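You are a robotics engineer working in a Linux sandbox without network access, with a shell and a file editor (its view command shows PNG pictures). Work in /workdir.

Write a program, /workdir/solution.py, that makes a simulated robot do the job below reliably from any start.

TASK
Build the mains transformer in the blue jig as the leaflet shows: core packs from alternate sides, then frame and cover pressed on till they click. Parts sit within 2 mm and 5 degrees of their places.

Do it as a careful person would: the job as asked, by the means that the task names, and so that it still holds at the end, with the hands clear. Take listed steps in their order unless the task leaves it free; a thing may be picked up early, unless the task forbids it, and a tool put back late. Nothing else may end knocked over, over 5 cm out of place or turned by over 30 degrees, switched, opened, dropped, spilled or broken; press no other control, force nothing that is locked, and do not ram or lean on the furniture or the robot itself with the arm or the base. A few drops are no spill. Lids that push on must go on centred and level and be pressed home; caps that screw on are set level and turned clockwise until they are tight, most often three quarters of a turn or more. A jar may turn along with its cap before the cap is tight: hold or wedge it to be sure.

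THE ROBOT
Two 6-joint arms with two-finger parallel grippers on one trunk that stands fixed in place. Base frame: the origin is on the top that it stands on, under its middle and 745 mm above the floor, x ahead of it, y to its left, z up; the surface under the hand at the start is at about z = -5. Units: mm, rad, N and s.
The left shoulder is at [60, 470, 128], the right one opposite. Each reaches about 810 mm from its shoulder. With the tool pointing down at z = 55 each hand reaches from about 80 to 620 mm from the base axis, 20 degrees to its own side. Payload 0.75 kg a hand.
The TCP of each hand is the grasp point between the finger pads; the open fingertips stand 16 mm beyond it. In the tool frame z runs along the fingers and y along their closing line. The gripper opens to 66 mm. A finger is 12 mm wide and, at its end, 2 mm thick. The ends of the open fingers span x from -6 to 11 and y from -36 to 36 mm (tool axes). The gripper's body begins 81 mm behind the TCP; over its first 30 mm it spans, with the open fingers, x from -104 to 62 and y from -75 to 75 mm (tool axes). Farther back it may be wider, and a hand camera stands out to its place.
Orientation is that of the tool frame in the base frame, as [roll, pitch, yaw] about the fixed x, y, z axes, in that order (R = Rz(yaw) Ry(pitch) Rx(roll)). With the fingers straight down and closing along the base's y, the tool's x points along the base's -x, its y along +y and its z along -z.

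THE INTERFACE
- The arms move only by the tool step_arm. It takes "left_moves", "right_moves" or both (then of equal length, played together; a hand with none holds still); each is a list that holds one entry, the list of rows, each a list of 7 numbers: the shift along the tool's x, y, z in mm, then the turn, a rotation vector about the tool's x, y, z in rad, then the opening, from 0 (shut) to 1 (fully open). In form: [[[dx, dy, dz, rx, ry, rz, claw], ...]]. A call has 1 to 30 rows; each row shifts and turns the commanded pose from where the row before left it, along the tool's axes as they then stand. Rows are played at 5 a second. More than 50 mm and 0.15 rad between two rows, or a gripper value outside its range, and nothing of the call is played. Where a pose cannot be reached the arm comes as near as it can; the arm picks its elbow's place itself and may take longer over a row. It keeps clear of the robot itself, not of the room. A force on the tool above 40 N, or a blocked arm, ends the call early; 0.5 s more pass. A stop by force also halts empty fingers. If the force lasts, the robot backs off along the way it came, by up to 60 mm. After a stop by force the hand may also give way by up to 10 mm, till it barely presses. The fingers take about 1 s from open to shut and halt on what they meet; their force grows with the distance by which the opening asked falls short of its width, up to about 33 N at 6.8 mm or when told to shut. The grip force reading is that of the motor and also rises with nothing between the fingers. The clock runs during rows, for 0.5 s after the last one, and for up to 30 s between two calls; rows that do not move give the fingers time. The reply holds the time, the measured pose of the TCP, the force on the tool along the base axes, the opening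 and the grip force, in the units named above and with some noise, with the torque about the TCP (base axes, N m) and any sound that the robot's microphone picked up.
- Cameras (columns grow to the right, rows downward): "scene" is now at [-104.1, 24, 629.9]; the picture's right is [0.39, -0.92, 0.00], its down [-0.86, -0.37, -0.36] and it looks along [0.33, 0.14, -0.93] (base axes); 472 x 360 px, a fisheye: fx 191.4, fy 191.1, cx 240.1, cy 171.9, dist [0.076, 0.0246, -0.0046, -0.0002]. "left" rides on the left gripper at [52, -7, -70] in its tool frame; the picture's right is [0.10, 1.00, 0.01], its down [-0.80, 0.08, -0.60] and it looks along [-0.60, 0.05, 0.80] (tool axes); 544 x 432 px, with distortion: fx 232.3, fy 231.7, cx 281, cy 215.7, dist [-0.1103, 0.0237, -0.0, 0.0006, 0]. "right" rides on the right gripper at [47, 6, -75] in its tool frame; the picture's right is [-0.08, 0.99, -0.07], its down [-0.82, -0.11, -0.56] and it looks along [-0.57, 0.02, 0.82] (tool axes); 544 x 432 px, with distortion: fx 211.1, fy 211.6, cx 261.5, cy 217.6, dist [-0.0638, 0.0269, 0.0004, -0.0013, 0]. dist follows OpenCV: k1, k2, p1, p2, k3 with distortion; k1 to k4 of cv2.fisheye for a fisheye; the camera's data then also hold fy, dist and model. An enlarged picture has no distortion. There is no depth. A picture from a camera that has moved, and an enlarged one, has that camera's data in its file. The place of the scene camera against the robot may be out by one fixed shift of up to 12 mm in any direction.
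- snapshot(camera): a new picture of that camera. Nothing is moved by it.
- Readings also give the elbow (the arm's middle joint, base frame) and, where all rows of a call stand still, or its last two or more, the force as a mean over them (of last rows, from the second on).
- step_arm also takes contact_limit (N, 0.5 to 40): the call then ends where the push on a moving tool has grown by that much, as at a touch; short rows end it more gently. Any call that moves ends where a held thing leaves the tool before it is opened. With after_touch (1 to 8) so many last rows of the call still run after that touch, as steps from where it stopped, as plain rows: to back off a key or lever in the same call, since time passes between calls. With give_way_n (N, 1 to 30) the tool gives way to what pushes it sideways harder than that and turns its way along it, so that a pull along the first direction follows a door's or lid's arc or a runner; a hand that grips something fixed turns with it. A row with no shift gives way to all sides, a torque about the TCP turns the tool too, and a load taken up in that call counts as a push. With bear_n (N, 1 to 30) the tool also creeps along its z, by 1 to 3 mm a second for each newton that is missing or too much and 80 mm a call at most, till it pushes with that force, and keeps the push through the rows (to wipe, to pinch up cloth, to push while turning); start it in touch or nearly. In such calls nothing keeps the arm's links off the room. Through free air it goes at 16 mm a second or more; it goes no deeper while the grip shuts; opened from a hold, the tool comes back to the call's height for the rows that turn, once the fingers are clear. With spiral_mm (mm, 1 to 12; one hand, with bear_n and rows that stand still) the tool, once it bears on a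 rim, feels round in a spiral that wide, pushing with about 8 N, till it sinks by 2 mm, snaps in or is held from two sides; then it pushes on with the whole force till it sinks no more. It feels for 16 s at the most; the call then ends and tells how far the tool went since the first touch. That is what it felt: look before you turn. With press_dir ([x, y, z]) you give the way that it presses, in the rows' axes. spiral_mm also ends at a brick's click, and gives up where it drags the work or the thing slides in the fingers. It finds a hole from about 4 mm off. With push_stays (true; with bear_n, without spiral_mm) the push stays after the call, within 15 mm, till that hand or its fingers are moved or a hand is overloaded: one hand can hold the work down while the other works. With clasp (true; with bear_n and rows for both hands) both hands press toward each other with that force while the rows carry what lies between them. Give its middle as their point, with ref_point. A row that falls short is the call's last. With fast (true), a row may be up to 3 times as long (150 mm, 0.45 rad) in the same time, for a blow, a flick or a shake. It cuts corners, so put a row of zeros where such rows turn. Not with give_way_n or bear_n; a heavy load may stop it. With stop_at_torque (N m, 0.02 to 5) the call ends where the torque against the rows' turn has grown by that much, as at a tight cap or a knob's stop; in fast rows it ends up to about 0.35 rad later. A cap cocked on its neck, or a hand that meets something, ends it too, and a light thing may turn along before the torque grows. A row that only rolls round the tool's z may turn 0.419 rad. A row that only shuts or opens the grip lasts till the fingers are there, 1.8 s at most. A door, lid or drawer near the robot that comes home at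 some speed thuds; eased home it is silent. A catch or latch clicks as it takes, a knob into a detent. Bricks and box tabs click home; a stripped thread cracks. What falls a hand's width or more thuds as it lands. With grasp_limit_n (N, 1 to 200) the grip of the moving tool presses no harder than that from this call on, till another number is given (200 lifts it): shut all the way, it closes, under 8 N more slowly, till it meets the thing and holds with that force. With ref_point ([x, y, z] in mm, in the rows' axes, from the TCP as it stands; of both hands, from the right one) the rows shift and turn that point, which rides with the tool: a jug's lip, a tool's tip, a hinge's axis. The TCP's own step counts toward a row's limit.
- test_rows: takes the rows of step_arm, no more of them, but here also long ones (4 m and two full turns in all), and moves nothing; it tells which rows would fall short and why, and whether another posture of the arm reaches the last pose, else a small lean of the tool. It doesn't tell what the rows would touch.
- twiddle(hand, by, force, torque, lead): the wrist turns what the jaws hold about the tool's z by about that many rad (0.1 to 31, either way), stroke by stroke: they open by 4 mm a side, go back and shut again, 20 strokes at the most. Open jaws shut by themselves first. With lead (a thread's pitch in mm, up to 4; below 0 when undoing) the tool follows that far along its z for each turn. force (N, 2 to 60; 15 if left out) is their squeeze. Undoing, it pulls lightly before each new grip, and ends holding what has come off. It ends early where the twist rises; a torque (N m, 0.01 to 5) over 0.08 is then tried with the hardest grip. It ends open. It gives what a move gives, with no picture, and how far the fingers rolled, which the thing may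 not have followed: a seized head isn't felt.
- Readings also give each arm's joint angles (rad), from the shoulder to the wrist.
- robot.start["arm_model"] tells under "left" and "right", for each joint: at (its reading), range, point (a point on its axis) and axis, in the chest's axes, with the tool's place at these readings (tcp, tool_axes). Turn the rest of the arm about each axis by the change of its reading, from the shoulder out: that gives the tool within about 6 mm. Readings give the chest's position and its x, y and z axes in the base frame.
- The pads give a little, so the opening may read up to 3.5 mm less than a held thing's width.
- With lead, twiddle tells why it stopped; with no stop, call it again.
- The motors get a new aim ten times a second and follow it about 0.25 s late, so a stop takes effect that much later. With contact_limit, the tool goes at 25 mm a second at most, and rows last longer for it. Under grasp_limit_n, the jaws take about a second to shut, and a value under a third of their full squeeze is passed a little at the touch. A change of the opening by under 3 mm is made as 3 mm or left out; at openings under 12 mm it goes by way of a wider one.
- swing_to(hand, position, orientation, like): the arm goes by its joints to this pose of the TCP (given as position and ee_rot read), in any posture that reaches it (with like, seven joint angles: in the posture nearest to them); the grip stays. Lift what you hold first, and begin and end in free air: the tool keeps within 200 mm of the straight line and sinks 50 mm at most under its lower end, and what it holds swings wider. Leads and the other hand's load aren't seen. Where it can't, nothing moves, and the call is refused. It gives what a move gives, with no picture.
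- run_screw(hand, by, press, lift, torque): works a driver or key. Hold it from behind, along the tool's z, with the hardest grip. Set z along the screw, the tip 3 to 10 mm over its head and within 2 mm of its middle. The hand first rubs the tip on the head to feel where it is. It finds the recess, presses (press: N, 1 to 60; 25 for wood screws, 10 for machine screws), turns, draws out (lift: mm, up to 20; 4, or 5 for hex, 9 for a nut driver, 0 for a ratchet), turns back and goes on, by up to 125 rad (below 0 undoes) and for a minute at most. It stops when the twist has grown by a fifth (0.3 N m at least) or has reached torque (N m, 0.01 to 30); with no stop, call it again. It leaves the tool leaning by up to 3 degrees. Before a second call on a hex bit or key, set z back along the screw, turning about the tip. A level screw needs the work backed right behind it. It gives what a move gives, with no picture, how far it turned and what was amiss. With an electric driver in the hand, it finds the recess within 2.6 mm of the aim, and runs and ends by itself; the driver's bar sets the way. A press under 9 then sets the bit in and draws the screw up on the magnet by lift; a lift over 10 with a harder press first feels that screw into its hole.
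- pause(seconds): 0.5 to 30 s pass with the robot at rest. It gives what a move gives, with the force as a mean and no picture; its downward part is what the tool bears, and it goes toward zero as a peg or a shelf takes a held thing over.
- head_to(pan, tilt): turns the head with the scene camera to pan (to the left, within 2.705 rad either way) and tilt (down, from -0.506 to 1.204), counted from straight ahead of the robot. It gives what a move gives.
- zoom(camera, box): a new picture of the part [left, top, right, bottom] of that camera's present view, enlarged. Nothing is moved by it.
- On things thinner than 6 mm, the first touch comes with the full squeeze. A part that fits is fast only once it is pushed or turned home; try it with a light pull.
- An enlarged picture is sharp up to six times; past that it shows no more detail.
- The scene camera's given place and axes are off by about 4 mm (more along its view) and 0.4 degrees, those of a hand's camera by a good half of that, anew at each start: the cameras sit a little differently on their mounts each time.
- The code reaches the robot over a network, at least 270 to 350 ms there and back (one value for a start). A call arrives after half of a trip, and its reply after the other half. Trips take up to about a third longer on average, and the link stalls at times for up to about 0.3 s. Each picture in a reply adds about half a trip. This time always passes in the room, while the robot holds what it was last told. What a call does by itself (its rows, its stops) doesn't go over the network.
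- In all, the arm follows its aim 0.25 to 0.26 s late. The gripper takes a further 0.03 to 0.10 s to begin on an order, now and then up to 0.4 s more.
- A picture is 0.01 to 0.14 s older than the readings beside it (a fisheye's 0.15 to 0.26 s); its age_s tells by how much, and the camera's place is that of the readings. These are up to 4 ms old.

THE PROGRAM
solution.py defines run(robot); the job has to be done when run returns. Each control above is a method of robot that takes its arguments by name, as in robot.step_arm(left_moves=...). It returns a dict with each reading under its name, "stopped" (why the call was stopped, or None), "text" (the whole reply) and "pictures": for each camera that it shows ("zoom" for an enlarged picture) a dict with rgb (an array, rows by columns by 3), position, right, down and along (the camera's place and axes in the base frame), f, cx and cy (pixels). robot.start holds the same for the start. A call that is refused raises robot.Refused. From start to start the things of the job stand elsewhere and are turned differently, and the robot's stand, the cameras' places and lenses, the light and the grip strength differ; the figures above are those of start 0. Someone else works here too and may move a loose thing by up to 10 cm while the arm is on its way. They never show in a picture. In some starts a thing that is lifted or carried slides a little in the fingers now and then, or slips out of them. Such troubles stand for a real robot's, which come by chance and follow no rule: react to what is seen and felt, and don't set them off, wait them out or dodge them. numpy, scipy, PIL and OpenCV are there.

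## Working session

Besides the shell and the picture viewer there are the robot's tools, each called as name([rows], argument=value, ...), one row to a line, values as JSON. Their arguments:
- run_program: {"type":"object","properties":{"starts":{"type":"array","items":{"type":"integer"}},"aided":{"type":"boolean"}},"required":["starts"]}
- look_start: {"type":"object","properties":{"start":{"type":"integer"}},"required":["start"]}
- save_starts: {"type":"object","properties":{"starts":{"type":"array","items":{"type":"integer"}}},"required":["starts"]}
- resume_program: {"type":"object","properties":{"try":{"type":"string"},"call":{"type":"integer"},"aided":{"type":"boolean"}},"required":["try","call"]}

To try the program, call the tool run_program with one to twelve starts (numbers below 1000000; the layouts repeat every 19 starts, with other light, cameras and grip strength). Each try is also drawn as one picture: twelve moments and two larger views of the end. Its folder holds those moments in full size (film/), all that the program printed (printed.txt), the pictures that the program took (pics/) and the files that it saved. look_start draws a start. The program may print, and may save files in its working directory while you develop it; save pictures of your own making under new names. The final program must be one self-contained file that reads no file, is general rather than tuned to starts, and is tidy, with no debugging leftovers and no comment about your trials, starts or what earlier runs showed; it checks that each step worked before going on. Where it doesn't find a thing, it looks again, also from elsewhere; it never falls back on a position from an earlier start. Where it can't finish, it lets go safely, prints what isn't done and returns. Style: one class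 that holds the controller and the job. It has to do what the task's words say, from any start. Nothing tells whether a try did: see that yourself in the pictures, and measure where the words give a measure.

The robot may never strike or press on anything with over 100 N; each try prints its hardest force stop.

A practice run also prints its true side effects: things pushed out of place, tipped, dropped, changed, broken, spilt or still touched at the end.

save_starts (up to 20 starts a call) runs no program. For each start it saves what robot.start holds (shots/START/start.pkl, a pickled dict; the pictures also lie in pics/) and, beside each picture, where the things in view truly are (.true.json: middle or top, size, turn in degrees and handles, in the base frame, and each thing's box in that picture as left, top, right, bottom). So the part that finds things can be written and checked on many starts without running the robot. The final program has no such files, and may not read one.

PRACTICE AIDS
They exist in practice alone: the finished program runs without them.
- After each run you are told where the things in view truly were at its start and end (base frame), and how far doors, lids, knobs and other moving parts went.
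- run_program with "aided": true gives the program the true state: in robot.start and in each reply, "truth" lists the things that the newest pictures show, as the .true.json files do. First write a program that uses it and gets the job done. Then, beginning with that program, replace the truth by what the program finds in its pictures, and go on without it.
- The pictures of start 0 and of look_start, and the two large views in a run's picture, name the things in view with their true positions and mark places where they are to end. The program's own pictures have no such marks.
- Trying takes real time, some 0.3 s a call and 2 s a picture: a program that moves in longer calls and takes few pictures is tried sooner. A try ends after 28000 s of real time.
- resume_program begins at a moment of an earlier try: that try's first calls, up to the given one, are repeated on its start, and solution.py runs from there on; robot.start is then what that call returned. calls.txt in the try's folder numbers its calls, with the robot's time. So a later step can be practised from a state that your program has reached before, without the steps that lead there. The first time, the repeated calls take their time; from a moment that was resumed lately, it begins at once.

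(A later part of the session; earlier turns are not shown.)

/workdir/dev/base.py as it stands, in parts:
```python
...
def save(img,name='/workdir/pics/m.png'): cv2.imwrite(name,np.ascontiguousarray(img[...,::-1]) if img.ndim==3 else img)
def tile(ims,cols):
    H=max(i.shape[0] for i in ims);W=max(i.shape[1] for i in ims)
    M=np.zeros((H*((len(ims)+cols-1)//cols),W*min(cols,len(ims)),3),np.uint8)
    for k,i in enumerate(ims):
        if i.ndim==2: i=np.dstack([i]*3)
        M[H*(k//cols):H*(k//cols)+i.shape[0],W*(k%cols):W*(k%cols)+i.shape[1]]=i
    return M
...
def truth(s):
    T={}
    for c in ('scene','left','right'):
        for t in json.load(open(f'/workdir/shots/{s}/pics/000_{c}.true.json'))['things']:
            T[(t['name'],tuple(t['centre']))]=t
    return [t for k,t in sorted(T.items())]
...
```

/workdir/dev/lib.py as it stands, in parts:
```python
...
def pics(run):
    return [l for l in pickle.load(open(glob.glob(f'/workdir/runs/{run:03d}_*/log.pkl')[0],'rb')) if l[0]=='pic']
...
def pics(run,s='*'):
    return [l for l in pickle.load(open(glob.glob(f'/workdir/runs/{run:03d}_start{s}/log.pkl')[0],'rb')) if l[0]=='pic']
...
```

```bash
cd /workdir && cat src/c_vision.py src/d_arm.py
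```

```text
# ------------------------------------------------------------------ vision

class Body:
    """A shape of some scale at a pose."""

    def __init__(self, shape, pose, scale=1.0):
        self.shape, self.pose, self.scale = shape, pose, scale

    def at(self, pose):
        return Body(self.shape, pose, self.scale)

    def moved(self, by):
        return self.at(by @ self.pose)

    def corners(self):
        return apply(self.pose, self.shape.corners * self.scale)

    def edges(self):
        return (apply(self.pose, self.shape.points * self.scale),
                self.shape.tangents @ self.pose[:3, :3].T)

    def hides(self, eye, points, grow=-0.05):
        """Which points the body, grown by a margin, hides from the eye."""
        back = inv(self.pose)
        eye = apply(back, eye) / self.scale
        rays = apply(back, points) / self.scale - eye
        hidden = np.zeros(len(rays), bool)
        for planes in self.shape.solids:
            rate = planes[:, :3] @ rays.T
            rate[np.abs(rate) < 1e-9] = 1e-9
            when = (grow - planes[:, 3] - planes[:, :3] @ eye)[:, None] / rate
            enter = np.where(rate < 0, when, 0).max(0)
            leave = np.where(rate > 0, when, 1).min(0)
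            hidden |= enter < leave
        return hidden


def project(picture, points):
    """Pixels of points given in the camera's own frame, with its distortion."""
    x, y, z = np.moveaxis(np.asarray(points, float), -1, 0)
    k = picture.get("dist")
    if picture.get("model") == "fisheye":
        radius = np.hypot(x, y) + 1e-9
        angle = np.arctan2(radius, z)
        gain = angle * np.polyval([*k[::-1], 1], angle ** 2) / radius
    else:
        gain = 1 / np.maximum(z, 1.0)
        if k is not None:
            square = np.minimum((x * x + y * y) * gain ** 2, 4)
            gain = gain * (1 + k[0] * square + k[1] * square ** 2)
    return np.stack([picture["f"] * gain * x + picture["cx"],
                     picture.get("fy", picture["f"]) * gain * y + picture["cy"]], -1)


def camera_pose(picture):
    u, _, v = np.linalg.svd(np.array([picture[k] for k in ("right", "down", "along")]).T)
    return frame(u @ v, picture["position"])


class View:
    """A picture without distortion, and the pose of its camera."""

    BINS = 12

    def __init__(self, picture, pose):
        self.picture, self.pose = picture, pose
        self.f = picture["f"]
        self.height, self.width = picture["rgb"].shape[:2]
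        tone = np.log(picture["rgb"].astype(np.float32) + 25)
        grey = tone.mean(2, keepdims=True)
        self.tone = cv2.GaussianBlur(grey + 1.6 * (tone - grey), (0, 0), 0.8)
        self._maps = {}

    def pixels(self, points):
        local = apply(inv(self.pose), points)
        return project(self.picture, local), local[..., 2]

    def inside(self, uv, border=3):
        return ((uv[..., 0] > border) & (uv[..., 0] < self.width - 1 - border)
                & (uv[..., 1] > border) & (uv[..., 1] < self.height - 1 - border))

    def colours(self, points):
        uv, _ = self.pixels(points)
        uv = np.round(uv[self.inside(uv, 0)]).astype(int)
        return self.picture["rgb"][uv[:, 1], uv[:, 0]].astype(float)

    def outline(self, bodies, others=(), clip=True, apart=0.0):
        """Points and tangents of the bodies' edges that this camera can see.

        Creases that run within apart (pixels) of a contour are left out.
        """
        points, tangents = map(np.concatenate, zip(*[b.edges() for b in bodies]))
        uv, depth = self.pixels(points)
        keep = (depth > 15) & (self.inside(uv) | (not clip))
        sight = points - self.pose[:3, 3]
        keep &= np.abs((sight * tangents).sum(1)) < 0.97 * np.linalg.norm(sight, axis=1)
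        for body, grow in [(b, -0.05) for b in bodies] + [(b, b.shape.halo) for b in others]:
            keep[keep] = ~body.hides(self.pose[:3, 3], points[keep], grow)
        points, tangents, sight = points[keep], tangents[keep], sight[keep]
        if not (apart and len(points)):
            return points, tangents
        behind = points + 0.8 * sight / np.linalg.norm(sight, axis=1)[:, None]
        crease = np.any([b.hides(self.pose[:3, 3], behind, -0.02) for b in bodies], 0)
        uv, normals, density = self.across(points, tangents)
        to = uv[~crease] - uv[crease][:, None]
        normal = normals[crease][:, None]
        beside = ((np.abs((normals[~crease] * normal).sum(2)) > 0.95)
                  & (np.abs((to * normal).sum(2)) < apart)
                  & (np.abs((to[..., ::-1] * normal) @ [1, -1]) < 1.5 * density[crease, None] + 1))
        crease[crease] = beside.any(1)
        return points[~crease], tangents[~crease]

    def across(self, points, tangents):
        """Pixels, unit normals in the picture, and pixels to a mm along each edge."""
        uv, _ = self.pixels(points)
        along = self.pixels(points + 0.1 * tangents)[0] - uv
        length = np.linalg.norm(along, axis=1) + 1e-9
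        return uv, along[:, ::-1] * [-1, 1] / length[:, None], 10 * length

    def crossings(self, uv, normals, density, reach):
        """Offsets (pixels) and strengths (0 to 1) of the edges along each normal."""
        steps = np.arange(-reach - 2, reach + 3, dtype=np.float32)
        along = normals[:, ::-1] * [1, -1] * np.clip(0.45 * density, 0.8, 3.5)[:, None]
        profile = 0
        for tap in range(-2, 3):
            grid = ((uv + tap * along)[:, None] + steps[:, None] * normals[:, None])
            profile = profile + cv2.remap(self.tone, grid.astype(np.float32), None,
                                          cv2.INTER_LINEAR, borderMode=cv2.BORDER_REPLICATE)
        slope = np.linalg.norm(profile[:, 2:] - profile[:, :-2], axis=2) / 10
        base = cv2.morphologyEx(slope, cv2.MORPH_OPEN, np.ones((1, 9), np.uint8))[:, 1:-1]
        before, here, after = slope[:, :-2], slope[:, 1:-1], slope[:, 2:]
        peak = (here > before) & (here >= after)
        rise = (here - 0.7 * base) ** 2
        offsets = steps[2:-2] + peak * 0.5 * (after - before) / (
            np.abs(2 * here - before - after) + 1e-9)
        return offsets, peak * rise / (rise + 0.012 ** 2)

    def edge_maps(self, shrink):
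        """For each direction, how strongly an edge of it passes each coarse pixel."""
        if shrink not in self._maps:
            size = (self.width // shrink, self.height // shrink)
            maps = oriented_edges(self.tone, self.BINS, 1.0 if shrink > 2 else 0.6)
            grow = np.ones((shrink | 1, shrink | 1), np.uint8)
            self._maps[shrink] = np.array([cv2.GaussianBlur(cv2.resize(
                cv2.dilate(m, grow)[:size[1] * shrink, :size[0] * shrink], size,
                interpolation=cv2.INTER_AREA), (0, 0), 0.7) for m in maps])
        return self._maps[shrink]


def oriented_edges(tone, bins, blur, soft=0.008):
    """Thin edge maps of a picture, one for each direction of the edge's normal."""
    tone = cv2.GaussianBlur(tone, (0, 0), blur)
    gx = cv2.Sobel(tone, cv2.CV_32F, 1, 0) / 8
    gy = cv2.Sobel(tone, cv2.CV_32F, 0, 1) / 8
    xx, yy, xy = (gx * gx).sum(2), (gy * gy).sum(2), (gx * gy).sum(2)
    slope = np.sqrt(xx + yy)
    angle = 0.5 * np.arctan2(2 * xy, xx - yy)
    rows, cols = np.indices(slope.shape, np.float32)
    near, far = [[cv2.remap(slope, cols + d * np.cos(angle), rows + d * np.sin(angle),
                            cv2.INTER_LINEAR, borderMode=cv2.BORDER_REPLICATE)
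                  for d in (-step, step)] for step in (1.6, 4.0)]
    rise = np.maximum(slope - np.minimum(*far), 0) ** 2
    strength = (slope >= np.maximum(*near)) * rise / (rise + soft ** 2)
    return [strength * np.exp(9 * (np.cos(2 * (angle - np.float32(k * np.pi / bins))) - 1))
            for k in range(bins)]


def direction_bins(normals, bins):
    return np.round(np.arctan2(normals[:, 1], normals[:, 0]) * bins / np.pi).astype(int) % bins


def sweep(view, guesses, others, reach, keep=3, cell=1.0):
    """Slides each guess across the picture by up to reach (mm); gives the best bodies."""
    middle = guesses[0].corners().mean(0)
    density = view.f / max(view.pixels(middle)[1], 30)
    shrink = int(np.clip(round(density * cell), 1, 8))
    span = int(np.ceil(reach * density / shrink))
    maps = np.pad(view.edge_maps(shrink), ((0, 0), (2 * span, 2 * span), (2 * span, 2 * span)))
    found = []
    for body in guesses:
        points, tangents = view.outline([body], others, clip=False)
        if len(points) < 8:
            continue
        pick = slice(None, None, max(1, len(points) // 120))
        uv, normals, _ = view.across(points[pick], tangents[pick])
        cells = np.floor((uv + 0.5) / shrink).astype(int) + span
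        total = np.zeros((2 * span + 1, 2 * span + 1), np.float32)
        for (col, row), k in zip(cells, direction_bins(normals, view.BINS)):
            if 0 <= col < maps.shape[2] - 2 * span and 0 <= row < maps.shape[1] - 2 * span:
                total += maps[k, row:row + 2 * span + 1, col:col + 2 * span + 1]
        depth = np.median(view.pixels(points)[1])
        for _ in range(2):
            row, col = np.unravel_index(total.argmax(), total.shape)
            step = view.pose[:3, :2] @ [col - span, row - span] * shrink * depth / view.f
            found.append((total[row, col] / len(uv), body.moved(frame(at=step))))
            total[max(row - 2, 0):row + 3, max(col - 2, 0):col + 3] = 0
    found.sort(key=lambda item: -item[0])
    best = []
    for _, body in found:
        if all(np.abs(body.corners() - b.corners()).max() > 2.5 * cell for b in best):
            best.append(body)
            if len(best) == keep:
                break
    return best


class Fit:
    """Fits rigidly joined bodies to the edges in some views.

    The pose is that of the first body.  spread gives how far (x, y, z, three
    turns, scale) it may stray from the prior, along the views' outer axes.
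    """

    def __init__(self, views, bodies, spread, others=(), prior=None, reach=2.0):
        self.views, self.others = views, others
        self.pose, self.scale = bodies[0].pose, bodies[0].scale
        self._members = [(b.shape, inv(self.pose) @ b.pose) for b in bodies]
        self._prior = self.pose if prior is None else prior
        self._prior_scale = self.scale
        self._stiffness = 1 / np.asarray(spread, float) ** 2
        self.support, self.count = 0.0, 0
        self.information = np.diag(self._stiffness)
        for wide, narrow in ((reach, reach / 2), (reach / 2, reach / 5), (reach / 5, 0)):
            self._settle(wide, narrow)

    @property
    def bodies(self):
        return [Body(shape, self.pose @ place, self.scale) for shape, place in self._members]

    @property
    def body(self):
        return self.bodies[0]

    def _measure(self, view, wide):
        """The edges near the outline, and how each outline point moves with the pose."""
        apart = 2.5 + 1.5 * wide * view.f / max(view.pixels(self.pose[:3, 3])[1], 40)
        points, tangents = view.outline(self.bodies, self.others, apart=apart)
        self._points = points
        if len(points) < 4:
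            return None
        uv, normals, along = view.across(points, tangents)
        local = apply(inv(view.pose), points)
        density = view.f / local[:, 2]
        slant = -(normals * local[:, :2]).sum(1) / local[:, 2]
        pull = (np.c_[normals, slant] * density[:, None]) @ view.pose[:3, :3].T
        arm = points - self.pose[:3, 3]
        rates = np.c_[pull, np.cross(arm, pull), (arm * pull).sum(1)]
        reach = int(np.clip(2.2 * wide * np.median(density), 6, 60))
        offsets, strengths = view.crossings(uv, normals, along, reach)
        return rates, offsets, strengths, density, np.clip(along / density, 0.2, 1)

    def _settle(self, wide, narrow):
        data = [d for d in (self._measure(view, wide) for view in self.views) if d]
        if not data:
            self.support, self.count = 0.0, 0
            return
        strayed = np.r_[gap(self._prior, self.pose), np.log(self.scale / self._prior_scale)]
        step = np.zeros(7)
        for blur in np.linspace(wide, narrow, 8):
            normal = np.diag(self._stiffness)
            drive = -self._stiffness * (strayed + step)
            hits = total = 0.0
            for rates, offsets, strengths, density, share in data:
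                sigma = np.hypot(0.7, (0.6 * blur + 0.12) * density)
                miss = offsets - (rates @ step)[:, None]
                likely = strengths * np.exp(-0.5 * (miss / sigma[:, None]) ** 2)
                mass = likely.sum(1)
                weight = share * mass / (mass + 0.25) / sigma ** 2
                normal += (rates.T * weight) @ rates
                drive += rates.T @ (weight * (likely * miss).sum(1) / (mass + 1e-9))
                hits += (share * likely.max(1)).sum()
                total += share.sum()
            step += np.linalg.solve(normal, drive)
        self.pose = nudged(self.pose, step)
        self.scale *= np.exp(step[6])
        self.information, self.support, self.count = normal, hits / total, total


def spread(place, height, tilt, yaw, scale=1e-5):
    return [place, place, height, tilt, tilt, yaw, scale]


# --------------------------------------------------------------- kinematics

class Arm:
    """One arm's kinematics."""

    UPPER, FORE, HAND = np.array([59.55, 0, 300.0]), 300.0, 199.8

    def __init__(self, model, chest):
        self.shoulder = np.add(model["point"][1], chest)
        self.range = np.delete(np.array(model["range"]), 2, 0)

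    def links(self, q):
        """Poses of the six links, each at its joint, and of the tool."""
        steps = (frame(at=self.shoulder) @ turn(z=q[0]), turn(y=q[1]),
                 frame(at=self.UPPER) @ turn(y=q[2]), turn(z=q[3]),
                 shift(z=self.FORE) @ turn(y=q[4]), turn(z=q[5]), shift(z=self.HAND))
        return list(itertools.accumulate(steps, np.matmul))

    def forward(self, q):
        return self.links(q)[-1]

    def jacobian(self, q):
        *links, tool = self.links(q)
        axes = np.array([link[:3, k] for link, k in zip(links, (2, 1, 1, 2, 1, 2))])
        levers = tool[:3, 3] - np.array([link[:3, 3] for link in links])
        return np.c_[np.cross(axes, levers), axes].T

    def inverse(self, tool):
        """Joint angles with the elbow up, or None where the arm is too short."""
        x, y, z = tool[:3, 3] - self.HAND * tool[:3, 2] - self.shoulder
        upper, far = norm(self.UPPER), norm((x, y, z))
        cosine = (far ** 2 - upper ** 2 - self.FORE ** 2) / (2 * upper * self.FORE)
        if abs(cosine) > 0.999:
            return None
        bend, kink = np.arccos(cosine), np.arctan2(self.UPPER[0], self.UPPER[2])
        lift = np.arctan2(self.FORE * np.sin(bend), upper + self.FORE * cosine)
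        q = [np.arctan2(y, x), np.arctan2(np.hypot(x, y), z) - lift - kink, bend + kink]
        w = (turn(z=q[0]) @ turn(y=q[1] + q[2]))[:3, :3].T @ tool[:3, :3]
        return np.array(q + [np.arctan2(w[1, 2], w[0, 2]), np.arccos(np.clip(w[2, 2], -1, 1)),
                             np.arctan2(w[2, 1], -w[2, 0])])
```

```bash
cd /workdir && cat dev/base.py dev/rob.py dev/lib.py solution.py mont.py
```

```text
import numpy as np, cv2, pickle, json
from scipy.spatial.transform import Rotation as Rot
def T_(R=None,p=None):
    T=np.eye(4)
    if R is not None: T[:3,:3]=R
    if p is not None: T[:3,3]=p
    return T
def inv(T): return T_(T[:3,:3].T,-T[:3,:3].T@T[:3,3])
def rv(v): return Rot.from_rotvec(v).as_matrix()
def Rz(a): return rv([0,0,a])
def Ry(a): return rv([0,a,0])
def Rx(a): return rv([a,0,0])
def log(R): return Rot.from_matrix(R[:3,:3]).as_rotvec()
def ap(T,P): return np.asarray(P,float)@T[:3,:3].T+T[:3,3]
DOWN=np.diag([-1.,1,-1])
def camT(pic):
    R=np.array([pic['right'],pic['down'],pic['along']],float).T
    u,_,v=np.linalg.svd(R)
    return T_(u@v,pic['position'])
def proj_cam(pic,P):
    P=np.asarray(P,float); x,y,z=P[...,0],P[...,1],P[...,2]
    m=pic.get('model'); fy=pic.get('fy',pic['f'])
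    if m=='fisheye':
        k=pic['dist']; r=np.hypot(x,y)+1e-9; t=np.arctan2(r,z); t2=t*t
        d=t*(1+t2*(k[0]+t2*(k[1]+t2*(k[2]+t2*k[3]))))/r
        a,b=x*d,y*d
    else:
        z=np.maximum(z,1e-3); a,b=x/z,y/z
        if m is not None:
            k=pic['dist']; r2=a*a+b*b; s=1+r2*(k[0]+r2*(k[1]+r2*k[4]))
            a,b=a*s+2*k[2]*a*b+k[3]*(r2+2*a*a),b*s+k[2]*(r2+2*b*b)+2*k[3]*a*b
    return np.stack([pic['f']*a+pic['cx'],fy*b+pic['cy']],-1)
def proj(pic,P): return proj_cam(pic,ap(inv(camT(pic)),P))
def rays_cam(pic,uv):
    uv=np.asarray(uv,float).reshape(-1,1,2); m=pic.get('model')
    K=np.array([[pic['f'],0,pic['cx']],[0,pic.get('fy',pic['f']),pic['cy']],[0,0,1]])
    if m=='fisheye': n=cv2.fisheye.undistortPoints(uv,K,np.array(pic['dist']))
    else: n=cv2.undistortPoints(uv,K,np.array(pic['dist']) if m else None)
    n=n.reshape(-1,2); return np.c_[n,np.ones(len(n))]
def onplane(pic,uv,z):
    T=camT(pic); d=rays_cam(pic,uv)@T[:3,:3].T
    return T[:3,3]+d*((z-T[2,3])/d[:,2])[:,None]
def ortho(pic,z,x0,x1,y0,y1,res):
    xs=np.arange(x1,x0,-res); ys=np.arange(y1,y0,-res)
    X,Y=np.meshgrid(xs,ys,indexing='ij')
    uv=proj(pic,np.stack([X,Y,np.full_like(X,z)],-1)).astype(np.float32)
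    return cv2.remap(pic['rgb'],uv[...,0],uv[...,1],cv2.INTER_LINEAR)
def loadpic(path):
    path=path.replace('.png','').replace('.json','')
    d=json.load(open(path+'.json')); d['rgb']=cv2.imread(path+'.png')[...,::-1].copy(); return d
def pose(r,h): return T_(Rot.from_euler('xyz',r[h+'_ee_rot']).as_matrix(),r[h+'_position'])
def save(img,name='/workdir/pics/m.png'): cv2.imwrite(name,np.ascontiguousarray(img[...,::-1]) if img.ndim==3 else img)
def tile(ims,cols):
    H=max(i.shape[0] for i in ims);W=max(i.shape[1] for i in ims)
    M=np.zeros((H*((len(ims)+cols-1)//cols),W*min(cols,len(ims)),3),np.uint8)
    for k,i in enumerate(ims):
        if i.ndim==2: i=np.dstack([i]*3)
        M[H*(k//cols):H*(k//cols)+i.shape[0],W*(k%cols):W*(k%cols)+i.shape[1]]=i
    return M
AB={'mains coil':'coil','e-shaped core pack':'E','straight core pack':'I','clamp frame':'frame','terminal cover':'cover'}
def truth(s):
    T={}
    for c in ('scene','left','right'):
        for t in json.load(open(f'/workdir/shots/{s}/pics/000_{c}.true.json'))['things']:
            T[(t['name'],tuple(t['centre']))]=t
    return [t for k,t in sorted(T.items())]
def start(s): return pickle.load(open(f'/workdir/shots/{s}/start.pkl','rb'))
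from base import *
import time
class Rob:
    def __init__(s,robot):
        s.robot=robot; s.r=robot.start; s.log=[]
        s.cmd={h:pose(s.r,h) for h in('left','right')}
        s.claw={h:1. for h in s.cmd}
    def upd(s,r):
        s.r=r; s.log.append(('move',{k:v for k,v in r.items() if k!='pictures'},{h:s.cmd[h].copy() for h in s.cmd}))
        if r['stopped']: print('STOP',r['stopped'])
        ex=[l for l in r['text'].split('\n') if not l.startswith(('time','left_','right_','chest','head','left joints','right joints'))]
        if ex: print('TXT',ex)
        return r
    def rows(s,A,B,claw,step=30,turn=.12,n=None):
        D=inv(A)@B; w=log(D); d=B[:3,3]-A[:3,3]
        n=n or max(1,int(np.ceil(max(np.linalg.norm(d)/step,np.linalg.norm(w)/turn))))
        return [[*map(float,(A[:3,:3]@rv(w*i/n)).T@d/n),*map(float,w/n),float(claw)] for i in range(n)]
    def go(s,h,T,claw=None,still=0,step=30,n=None,**kw):
        if claw is not None: s.claw[h]=claw
        rows=s.rows(s.cmd[h],T,s.claw[h],step,n=n)+[[0]*6+[s.claw[h]]]*still
        s.cmd[h]=T.copy()
        for i in range(0,len(rows),30): s.upd(s.robot.step_arm(**{h+'_moves':[rows[i:i+30]]},**kw))
        return s.r
    def pose(s,h): return pose(s.r,h)
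    def err(s,h):
        P=s.pose(h);C=s.cmd[h]
        return np.r_[P[:3,3]-C[:3,3],np.degrees(log(P[:3,:3]@C[:3,:3].T))]
    def snap(s,c,tag=''):
        r=s.robot.snapshot(camera=c); p=r['pictures'][c]
        s.log.append(('pic',c,tag,p,{k:v for k,v in s.r.items() if k!='pictures'},r.get('truth'))); return p
    def zoom(s,c,box,tag=''):
        r=s.robot.zoom(camera=c,box=[int(round(b)) for b in box]); p=r['pictures']['zoom']
        s.log.append(('pic',c,tag,p,{k:v for k,v in s.r.items() if k!='pictures'},r.get('truth'))); return p
    def zoom_at(s,c,pic,P,rad,tag=''):
        u=proj(pic,P); k=rad*pic['f']/np.linalg.norm(np.array(P)-pic['position'])
        H,W=pic['rgb'].shape[:2]
        return s.zoom(c,[max(0,u[0]-k),max(0,u[1]-k),min(W,u[0]+k),min(H,u[1]+k)],tag)
    def dump(s): pickle.dump(s.log,open('log.pkl','wb'))
def down(x,y,z,yaw,pitch=0): return T_(Rz(np.radians(yaw))@DOWN@Ry(np.radians(pitch)),[x,y,z])
np.set_printoptions(precision=2,suppress=True,linewidth=160)
def view(b,h,P,yaw,dist,elev,rad,tag,pitch=0):
    """camera at dist from P, looking along azimuth yaw, elev degrees below the horizon"""
    C=inv(pose(b.robot.start,h))@camT(b.robot.start['pictures'][h])
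    T=down(0,0,0,yaw,pitch)
    e=np.radians(elev); a=np.radians(yaw)
    cp=np.array(P)-dist*np.array([np.cos(a)*np.cos(e),np.sin(a)*np.cos(e),-np.sin(e)])
    T[:3,3]=cp-T[:3,:3]@C[:3,3]
    print(tag,T[:3,3])
    up=b.cmd[h].copy(); up[2,3]=max(up[2,3],120); b.go(h,up)
    up=T.copy(); up[2,3]=max(up[2,3],120); b.go(h,up)
    b.go(h,T,still=2); print(b.err(h))
    p=b.snap(h,tag); b.zoom_at(h,p,P,rad,tag)
import glob,pickle,json,time,sys
for _f in sorted(glob.glob('/workdir/src/[a-z]_*.py')): exec(compile(open(_f).read(),_f,'exec'))
from base import save,tile,start,truth,AB,loadpic
from base import pose as rpose
np.set_printoptions(precision=2,suppress=True,linewidth=170)
def draw(view,bodies,others=(),k=1.0,stretch=True,col=(0,255,0),im=None):
    if im is None:
        im=view.picture['rgb'].astype(float)
        if stretch:
            lo,hi=np.percentile(im,[0.5,99.5]); im=(im-lo)/(hi-lo)*255
        im=cv2.resize(np.clip(im,0,255).astype(np.uint8),None,fx=k,fy=k,interpolation=cv2.INTER_CUBIC if k>1 else cv2.INTER_AREA)
    if bodies:
        P,T=view.outline(bodies,others)
        if len(P):
          for u in (view.pixels(P)[0]+.5)*k-.5: cv2.circle(im,(int(u[0]*16),int(u[1]*16)),10,col,-1,cv2.LINE_AA,4)
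    return im
def pics(run):
    return [l for l in pickle.load(open(glob.glob(f'/workdir/runs/{run:03d}_*/log.pkl')[0],'rb')) if l[0]=='pic']
def fitdims(fn,p0,free,items,rounds=4,reach=1.0):
    """items: list of [view,body]; refine shape parameters and poses jointly"""
    p=dict(p0)
    for it in range(rounds):
        sh=fn(**p); n=len(free); H=np.eye(n)/2.0**2; g=np.zeros(n); sup=[]
        dP=[]
        for k in free:
            for e in (1e-3,-1e-3):
                s2=fn(**{**p,k:p[k]+e})
                if len(s2.points)==len(sh.points) and np.abs(s2.points-sh.points).max()<3e-3: break
            dP.append((s2.points-sh.points)/e)
        for itx in items:
            v,b=itx[:2]; oth=itx[2] if len(itx)>2 else ()
            sp=itx[3] if len(itx)>3 else spread(20,20,.1,.1)
            F=Fit([v],[Body(sh,b.pose,b.scale)],sp,oth,reach=reach); b=itx[1]=F.body; sup.append(F.support)
            pts,_=v.outline([b],oth); allp=b.edges()[0]
            idx=[np.abs(allp-q).sum(1).argmin() for q in pts]
            rates,off,st,den,share=F._measure(v,reach)
            sg=np.hypot(.7,max(.15,reach*(1-it/(rounds-1))*.8)*den)
            lk=st*np.exp(-.5*(off/sg[:,None])**2); m=lk.sum(1); w=share*m/(m+.25)/sg**2; r=(lk*off).sum(1)/(m+1e-9)
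            J=np.stack([((d[idx]*b.scale)@b.pose[:3,:3].T*rates[:,:3]).sum(1) for d in dP],1)
            A=rates; AA=(A.T*w)@A+np.diag(1/np.array(sp)**2); AJ=(A.T*w)@J
            H+=(J.T*w)@J-AJ.T@np.linalg.solve(AA,AJ); g+=(J.T*w)@r-AJ.T@np.linalg.solve(AA,(A.T*w)@r)
        d=np.linalg.solve(H,g)
        for k,x in zip(free,d): p[k]+=x
    sd=np.sqrt(np.diag(np.linalg.inv(H)))
    print({k:(round(float(p[k]),2),round(float(s),2)) for k,s in zip(free,sd)},np.array(sup))
    return p
import inspect
def defaults(fn): return {k:v.default+1e-4 for k,v in inspect.signature(fn).parameters.items()}
def pics(run,s='*'):
    return [l for l in pickle.load(open(glob.glob(f'/workdir/runs/{run:03d}_start{s}/log.pkl')[0],'rb')) if l[0]=='pic']
def fitdims2(fn,p0,free,groups,sig=(1.5,1,.7,.5,.3,.2,.15,.1,.1),psd=None):
    """groups: dict(views=[(view,extra kwargs,others)],pose,prior,scale,spread); shape parameters and poses refined jointly"""
    p=dict(p0); n=len(free)
    for sgm in sig:
      for rep in range(2):
        H=np.diag([1/(psd or {}).get(k,1.)**2 for k in free]); g=np.zeros(n); sup=[]; cache={}; back=[]
        for G in groups:
            st_=1/np.array(G['spread'])**2
            AA=np.diag(st_); Ar=-st_*np.r_[gap(G['prior'],G['pose']),np.log(G['scale']/G.setdefault('scale0',G['scale']))]; AJ=np.zeros((7,n)); hs=[]
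            for v,kw,oth in G['views']:
                key=str(kw)
                if key not in cache:
                    sh=fn(**{**p,**kw}); dP=[]
                    for k in free:
                        for e in (1e-5,-1e-5):
                            s2=fn(**{**p,**kw,k:p[k]+e})
                            if len(s2.points)==len(sh.points) and np.abs(s2.points-sh.points).max()<3e-3: break
                        dP.append((s2.points-sh.points)/e)
                    cache[key]=sh,dP
                sh,dP=cache[key]
                F=Fit.__new__(Fit); F.pose,F.scale,F._members,F.others=G['pose'],G['scale'],[(sh,np.eye(4))],oth; b=F.body
                rates,off,st,den,share=F._measure(v,max(sgm*1.5,.3))
                pts=F._points; allp=b.edges()[0]
                idx=[np.abs(allp-q).sum(1).argmin() for q in pts]
                sg=np.hypot(.7,sgm*den)
                lk=st*np.exp(-.5*(off/sg[:,None])**2); m=lk.sum(1); w=share*m/(m+.25)/sg**2; r=(lk*off).sum(1)/(m+1e-9); hs.append(lk.max(1).mean())
                J=np.stack([((d[idx]*b.scale)@b.pose[:3,:3].T*rates[:,:3]).sum(1) for d in dP],1)
                A=rates; AA=AA+(A.T*w)@A; AJ+=(A.T*w)@J; Ar=Ar+(A.T*w)@r; H+=(J.T*w)@J; g+=(J.T*w)@r
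            H-=AJ.T@np.linalg.solve(AA,AJ); g-=AJ.T@np.linalg.solve(AA,Ar); back.append((AA,AJ,Ar)); sup.append(np.mean(hs))
        d=np.linalg.solve(H,g)
        for k,x in zip(free,d): p[k]+=x
        for G,(AA,AJ,Ar) in zip(groups,back):
            e=np.linalg.solve(AA,Ar-AJ@d); G['pose']=nudged(G['pose'],e); G['scale']*=np.exp(e[6])
    sd=np.sqrt(np.diag(np.linalg.inv(H)))
    print(', '.join(f'{k}={p[k]:.3f}({s:.2f})' for k,s in zip(free,sd)),np.array(sup))
    return p
def plot(series,size=(310,310),title='',lim=None,grid=5):
    im=np.full((size[1],size[0],3),255,np.uint8)
    A=np.concatenate([np.c_[x,y] for x,y in series]); lo,hi=A.min(0),A.max(0)
    if lim: lo,hi=np.array(lim[0],float),np.array(lim[1],float)
    f=lambda x,y:(int(10+(x-lo[0])/(hi[0]-lo[0]+1e-9)*(size[0]-20)),int(size[1]-10-(y-lo[1])/(hi[1]-lo[1]+1e-9)*(size[1]-20)))
    gx,gy=grid if hasattr(grid,'__len__') else (grid,grid)
    for g in np.arange(np.ceil(lo[0]/gx),hi[0]/gx)*gx: cv2.line(im,f(g,lo[1]),f(g,hi[1]),(220,)*3 if g else (120,)*3)
    for g in np.arange(np.ceil(lo[1]/gy),hi[1]/gy)*gy: cv2.line(im,f(lo[0],g),f(hi[0],g),(220,)*3 if g else (120,)*3)
    for (x,y),c in zip(series,[(0,0,255),(255,0,0),(0,160,0),(200,120,0),(160,0,160),(0,160,160),(0,0,0)]):
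        P=[f(a,b) for a,b in zip(x,y)]
        for a,b in zip(P,P[1:]): cv2.line(im,a,b,c,1,cv2.LINE_AA)
        for a in P: cv2.circle(im,a,2,c,-1)
    cv2.putText(im,title,(5,14),0,.45,(0,0,0),1)
    return im
import sys; sys.path.insert(0,'/workdir/dev')
from rob import *
import lib
def run(robot):
    b=Rob(robot); h='right'
    arm=lib.Arm(robot.start['arm_model'][h],[0,0,128])
    out=[]
    def play(qs,tag):
        rows=[]
        for q in qs:
            T=arm.forward(q); rows+=b.rows(b.cmd[h],T,1,n=1); b.cmd[h]=T
        b.upd(robot.step_arm(right_moves=[rows]))
        out.append((tag,np.array(qs),arm.inverse(b.pose(h)),np.delete(b.r[h+'_joint angles'],2),b.r['text']))
        return out[-1][2]
    try:
        b.go(h,down(200,-60,100,70),still=2)
        q0=arm.inverse(b.cmd[h]); D=np.array([6,12,6,5,4,10])*1e-3
        for k in [*range(0,50),*range(50,-10,-1)]: play([q0+k*6e-4],'ramp')
        for k in [*range(0,40),*range(40,-1,-1)]: play([q0+k*1e-3*np.array([0,0,0,1,0,0])],'ramp2')
        rng=np.random.default_rng(0)
        for amp,hold in ((1.3,1),(2,1),(1.3,2),(2,2)):
            for i in range(10):
                q=q0+rng.normal(0,.02,6); play([q,q],'pre')
                n=12//hold*1
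                play([q+D*amp*(1-k/n)*(-1)**k for k in range(n) for _ in range(hold)]+[q],f'dith{amp}{hold}')
        for hold in (1,2):
          for a in (1,1.25,1.5,1.75,2,2.5):
            for sg in (1,1,1,-1,-1,-1):
                q=out[-1][2]; play([q]+[q+sg*a*D]*hold+[q],f'pulse{hold} {a} {sg}')
    finally: pickle.dump(out,open('out.pkl','wb'))
import sys
from PIL import Image
def mont(files,out='pics/m.png',cols=3,w=None):
    ims=[Image.open(f).convert('RGB') for f in files]
    if w: ims=[i.resize((w,int(i.height*w/i.width)),Image.LANCZOS) for i in ims]
    W=max(i.width for i in ims);H=max(i.height for i in ims)
    rows=(len(ims)+cols-1)//cols
    M=Image.new('RGB',(W*min(cols,len(ims)),H*rows))
    for k,i in enumerate(ims): M.paste(i,(W*(k%cols),H*(k//cols)))
    M.save(out)
if __name__=='__main__':
    cols=int(sys.argv[1]); w=int(sys.argv[2])
    mont(sys.argv[3:],cols=cols,w=w or None)
```

View /workdir/start0/pics/000_scene.png

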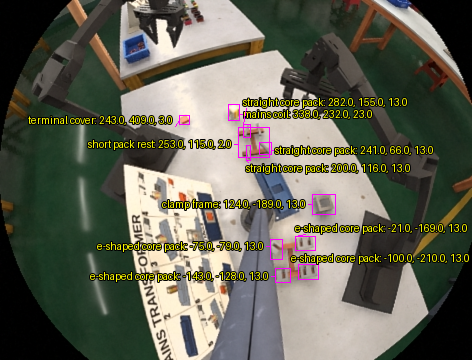

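```bash
cd /workdir/dev && python -c "
from lib import *
for r,s in ((7,0),(9,0),(8,0)):
    P=pics(r,s)
    print(r,[(p[1],p[2],p[3]['rgb'].shape[:2],round(p[3]['f'])) for p in P])
import pprint
pprint.pprint(truth(0))
"; ls /workdir/runs/007_start0/pics | head -50
```

```text
7 [('left', 'coil', (432, 544), 232), ('left', 'coil', (435, 544), 710), ('left', 'coil', (432, 544), 232), ('left', 'coil', (435, 544), 720), ('left', 'coil', (432, 544), 232), ('left', 'coil', (435, 544), 710), ('left', 'coil', (432, 544), 232), ('left', 'coil', (435, 544), 628), ('left', 'cover', (432, 544), 232), ('left', 'cover', (435, 544), 797), ('right', 'frame', (432, 544), 211), ('right', 'frame', (435, 544), 667), ('right', 'frame', (432, 544), 211), ('right', 'frame', (435, 544), 666), ('right', 'frame', (432, 544), 211), ('right', 'frame', (435, 544), 580), ('right', 'E', (432, 544), 211), ('right', 'E', (435, 544), 544), ('right', 'E', (432, 544), 211), ('right', 'E', (435, 544), 653)]
9 [('right', 'finger', (435, 544), 440), ('right', 'jig', (435, 544), 349), ('right', 'jig', (435, 544), 349), ('right', 'jig', (435, 544), 349), ('right', 'jig', (435, 544), 349), ('right', 'jig', (435, 544), 349), ('right', 'jig', (435, 544), 349), ('right', 'id0', (435, 544), 349), ('right', 'id0', (435, 544), 349), ('right', 'id0', (435, 544), 349), ('right', 'id0', (435, 544), 349), ('right', 'id0', (435, 544), 349), ('right', 'id0', (435, 544), 349), ('right', 'id0', (435, 544), 349), ('right', 'id0', (435, 544), 349), ('right', 'id0', (435, 544), 349), ('right', 'id0', (435, 544), 349), ('right', 'id0', (435, 544), 349), ('right', 'id0', (435, 544), 349), ('right', 'id0', (435, 544), 349), ('right', 'id0', (435, 544), 349), ('right', 'id0', (435, 544), 349), ('right', 'id0', (435, 544), 349), ('right',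 'id0', (435, 544), 349), ('right', 'id0', (435, 544), 349), ('right', 'id0', (435, 544), 349), ('right', 'id1', (435, 544), 349), ('right', 'id1', (435, 544), 349), ('right', 'id1', (435, 544), 349), ('right', 'id1', (435, 544), 349), ('right', 'id1', (435, 544), 349), ('right', 'id1', (435, 544), 349), ('right', 'id1', (435, 544), 349), ('right', 'id1', (435, 544), 349), ('right', 'id1', (435, 544), 349), ('right', 'id1', (435, 544), 349), ('right', 'id1', (435, 544), 349), ('right', 'id1', (435, 544), 349), ('right', 'id1', (435, 544), 349), ('right', 'id1', (435, 544), 349), ('right', 'id1', (435, 544), 349), ('right', 'id1', (435, 544), 349), ('right', 'id1', (435, 544), 349), ('right', 'id1', (435, 544), 349), ('right', 'id1', (435, 544), 349), ('right', 'id2', (435, 544), 349), ('right', 'id2', (435, 544), 349), ('right', 'id2', (435, 544), 349), ('right', 'id2', (435, 544), 349), ('right', 'id2', (435, 544), 349), ('right', 'id2', (435, 544), 349), ('right', 'id2', (435, 544), 349), ('right', 'id2', (435, 544), 349), ('right', 'id2', (435, 544), 349), ('right', 'id2', (435, 544), 349), ('right', 'id2', (435, 544), 349), ('right', 'id2', (435, 544), 349), ('right', 'id2', (435, 544), 349), ('right', 'id2', (435, 544), 349), ('right', 'id2', (435, 544), 349), ('right', 'id2', (435, 544), 349), ('right', 'id2', (435, 544), 349), ('right', 'id2', (435, 544), 349), ('right', 'id2', (435, 544), 349), ('right', 'id3', (435, 544), 349), ('right', 'id3', (435, 544), 349), ('right', 'id3', (435, 544), 349), ('right', 'id3', (435, 544), 349), ('right', 'id3', (435, 544), 349), ('right', 'id3', (435, 544), 349), ('right', 'id3', (435, 544), 349), ('right', 'id3', (435, 544), 349), ('right', 'id3', (435, 544), 349), ('right', 'id3', (435, 544), 349), ('right', 'id3', (435, 544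), 349), ('right', 'id3', (435, 544), 349), ('right', 'id3', (435, 544), 349), ('right', 'id3', (435, 544), 349), ('right', 'id3', (435, 544), 349), ('right', 'id3', (435, 544), 349), ('right', 'id3', (435, 544), 349), ('right', 'id3', (435, 544), 349), ('right', 'id3', (435, 544), 349), ('right', 'id4', (435, 544), 349), ('right', 'id4', (435, 544), 349), ('right', 'id4', (435, 544), 349), ('right', 'id4', (435, 544), 349), ('right', 'id4', (435, 544), 349), ('right', 'id4', (435, 544), 349), ('right', 'id4', (435, 544), 349), ('right', 'id4', (435, 544), 349), ('right', 'id4', (435, 544), 349), ('right', 'id4', (435, 544), 349), ('right', 'id4', (435, 544), 349), ('right', 'id4', (435, 544), 349), ('right', 'id4', (435, 544), 349), ('right', 'id4', (435, 544), 349), ('right', 'id4', (435, 544), 349), ('right', 'id4', (435, 544), 349), ('right', 'id4', (435, 544), 349), ('right', 'id4', (435, 544), 349), ('right', 'id4', (435, 544), 349), ('right', 'id5', (435, 544), 349), ('right', 'id5', (435, 544), 349), ('right', 'id5', (435, 544), 349), ('right', 'id5', (435, 544), 349), ('right', 'id5', (435, 544), 349), ('right', 'id5', (435, 544), 349), ('right', 'id5', (435, 544), 349), ('right', 'id5', (435, 544), 349), ('right', 'id5', (435, 544), 349), ('right', 'id5', (435, 544), 349), ('right', 'id5', (435, 544), 349), ('right', 'id5', (435, 544), 349), ('right', 'id5', (435, 544), 349), ('right', 'id5', (435, 544), 349), ('right', 'id5', (435, 544), 349), ('right', 'id5', (435, 544), 349), ('right', 'id5', (435, 544), 349), ('right', 'id5', (435, 544), 349), ('right', 'id5', (435, 544), 349)]
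8 [('scene', 'over', (360, 472), 191), ('scene', 'tile', (472, 472), 572), ('scene', 'tile', (472, 472), 606), ('scene', 'tile', (472, 472), 565), ('scene', 'tile', (472, 472), 712), ('scene', 'tile', (472, 472), 748), ('scene', 'tile', (472, 472), 713), ('scene', 'tile', (472, 472), 815), ('scene', 'tile', (472, 472), 848), ('scene', 'tile', (472, 472), 815), ('left', 'finger', (435, 544), 422), ('right', 'finger', (435, 544), 440), ('left', 'finger', (435, 544), 422), ('right', 'finger', (435, 544), 440), ('left', 'finger', (435, 544), 422), ('right', 'finger', (435, 544), 440), ('scene', 'back', (360, 472), 191), ('scene', 'leaf', (472, 472), 488), ('scene', 'back', (360, 472), 191), ('scene', 'leaf', (472, 472), 488)]
[{'box': [-26, -27, 52, 11],
  'centre': [124.0, -189.0, 13.0],
  'foot_top_z': [-5.0, 30.0],
  'name': 'clamp frame',
  'size': [52.0, 54.0, 35.0],
  'tilt': 0,
  'yaw': 32.0},
 {'centre': [-143.0, -128.0, 13.0],
  'foot_top_z': [9.0, 17.0],
  'name': 'e-shaped core pack',
  'size': [36.0, 54.0, 8.0],
  'tilt': 0,
  'yaw': 28.0},
 {'centre': [-100.0, -210.0, 13.0],
  'foot_top_z': [9.0, 17.0],
  'name': 'e-shaped core pack',
  'size': [36.0, 54.0, 8.0],
  'tilt': 0,
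  'yaw': 28.0},
 {'centre': [-75.0, -79.0, 13.0],
  'foot_top_z': [9.0, 17.0],
  'name': 'e-shaped core pack',
  'size': [36.0, 54.0, 8.0],
  'tilt': 0,
  'yaw': -104.0},
 {'centre': [-21.0, -169.0, 13.0],
  'foot_top_z': [9.0, 17.0],
  'name': 'e-shaped core pack',
  'size': [36.0, 54.0, 8.0],
  'tilt': 0,
  'yaw': 28.0},
 {'box': [398, 138, 457, 174],
  'centre': [338.0, 232.0, 23.0],
  'foot_top_z': [-5.0, 51.0],
  'name': 'mains coil',
  'size': [26.0, 35.0, 56.0],
  'tilt': 0,
  'yaw': 157.0},
 {'box': [284, 8, 398, 151],
  'centre': [253.0, 115.0, 2.0],
  'foot_top_z': [-5.0, 9.0],
  'name': 'short pack rest',
  'size': [104.0, 98.0, 14.0],
  'tilt': 0,
  'yaw': 33.0},
 {'box': [335, -3, 367, 60],
  'centre': [200.0, 116.0, 13.0],
  'foot_top_z': [9.0, 17.0],
  'name': 'straight core pack',
  'size': [9.0, 54.0, 8.0],
  'tilt': 0,
  'yaw': 123.0},
 {'box': [280, 64, 327, 96],
  'centre': [241.0, 66.0, 13.0],
  'foot_top_z': [9.0, 17.0],
  'name': 'straight core pack',
  'size': [9.0, 54.0, 8.0],
  'tilt': 0,
  'yaw': 152.0},
 {'box': [367, 88, 382, 137],
  'centre': [282.0, 155.0, 13.0],
  'foot_top_z': [9.0, 17.0],
  'name': 'straight core pack',
  'size': [9.0, 54.0, 8.0],
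  'tilt': 0,
  'yaw': -83.0},
 {'box': [326, 115, 353, 156],
  'centre': [306.0, 115.0, 13.0],
  'foot_top_z': [9.0, 17.0],
  'name': 'straight core pack',
  'size': [9.0, 54.0, 8.0],
  'tilt': 0,
  'yaw': 123.0},
 {'centre': [243.0, 409.0, 3.0],
  'foot_top_z': [-5.0, 10.0],
  'name': 'terminal cover',
  'size': [29.0, 33.0, 15.0],
  'tilt': 0,
  'yaw': 55.0}]
000_left.json
000_left.png
000_right.json
000_right.png
000_scene.json
000_scene.png
006_left.json
006_left.png
007_zoom.json
007_zoom.png
012_left.json
012_left.png
013_zoom.json
013_zoom.png
018_left.json
018_left.png
019_zoom.json
019_zoom.png
024_left.json
024_left.png
025_zoom.json
025_zoom.png
030_left.json
030_left.png
031_zoom.json
031_zoom.png
036_right.json
036_right.png
037_zoom.json
037_zoom.png
042_right.json
042_right.png
043_zoom.json
043_zoom.png
048_right.json
048_right.png
049_zoom.json
049_zoom.png
054_right.json
054_right.png
055_zoom.json
055_zoom.png
060_right.json
060_right.png
061_zoom.json
061_zoom.png
```

```bash
cd /workdir && python mont.py 4 400 runs/007_start0/pics/0{07,13,19,25,31,37,43,49,55,61}_zoom.png runs/009_start0/pics/$(ls runs/009_start0/pics | grep zoom.png | sed -n 2p) runs/009_start0/pics/$(ls runs/009_start0/pics | grep zoom.png | sed -n 4p)
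```

```text
(no output)
```

View /workdir/pics/m.png

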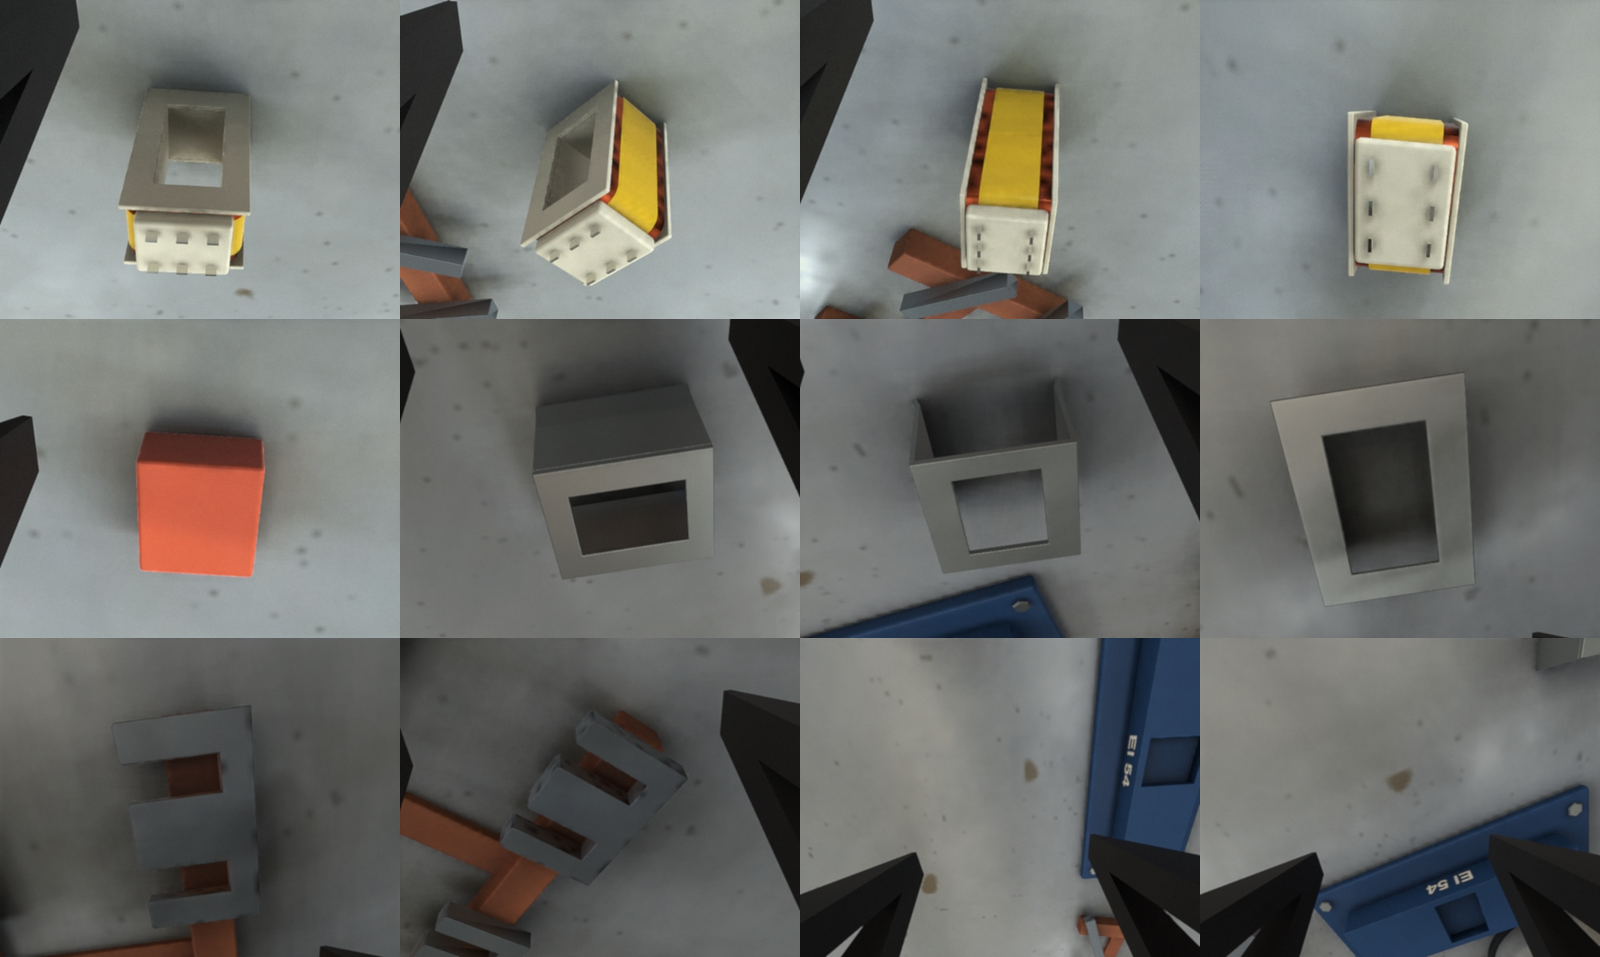

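```bash
cd /workdir/dev && python -c "
from lib import *
ims=[]
for s in (0,2,4):
    P=[p for p in pics(8,s) if p[2]=='leaf']
    ims+=[p[3]['rgb'] for p in P]
save(tile(ims,3))
"
```

```text
(no output)
```

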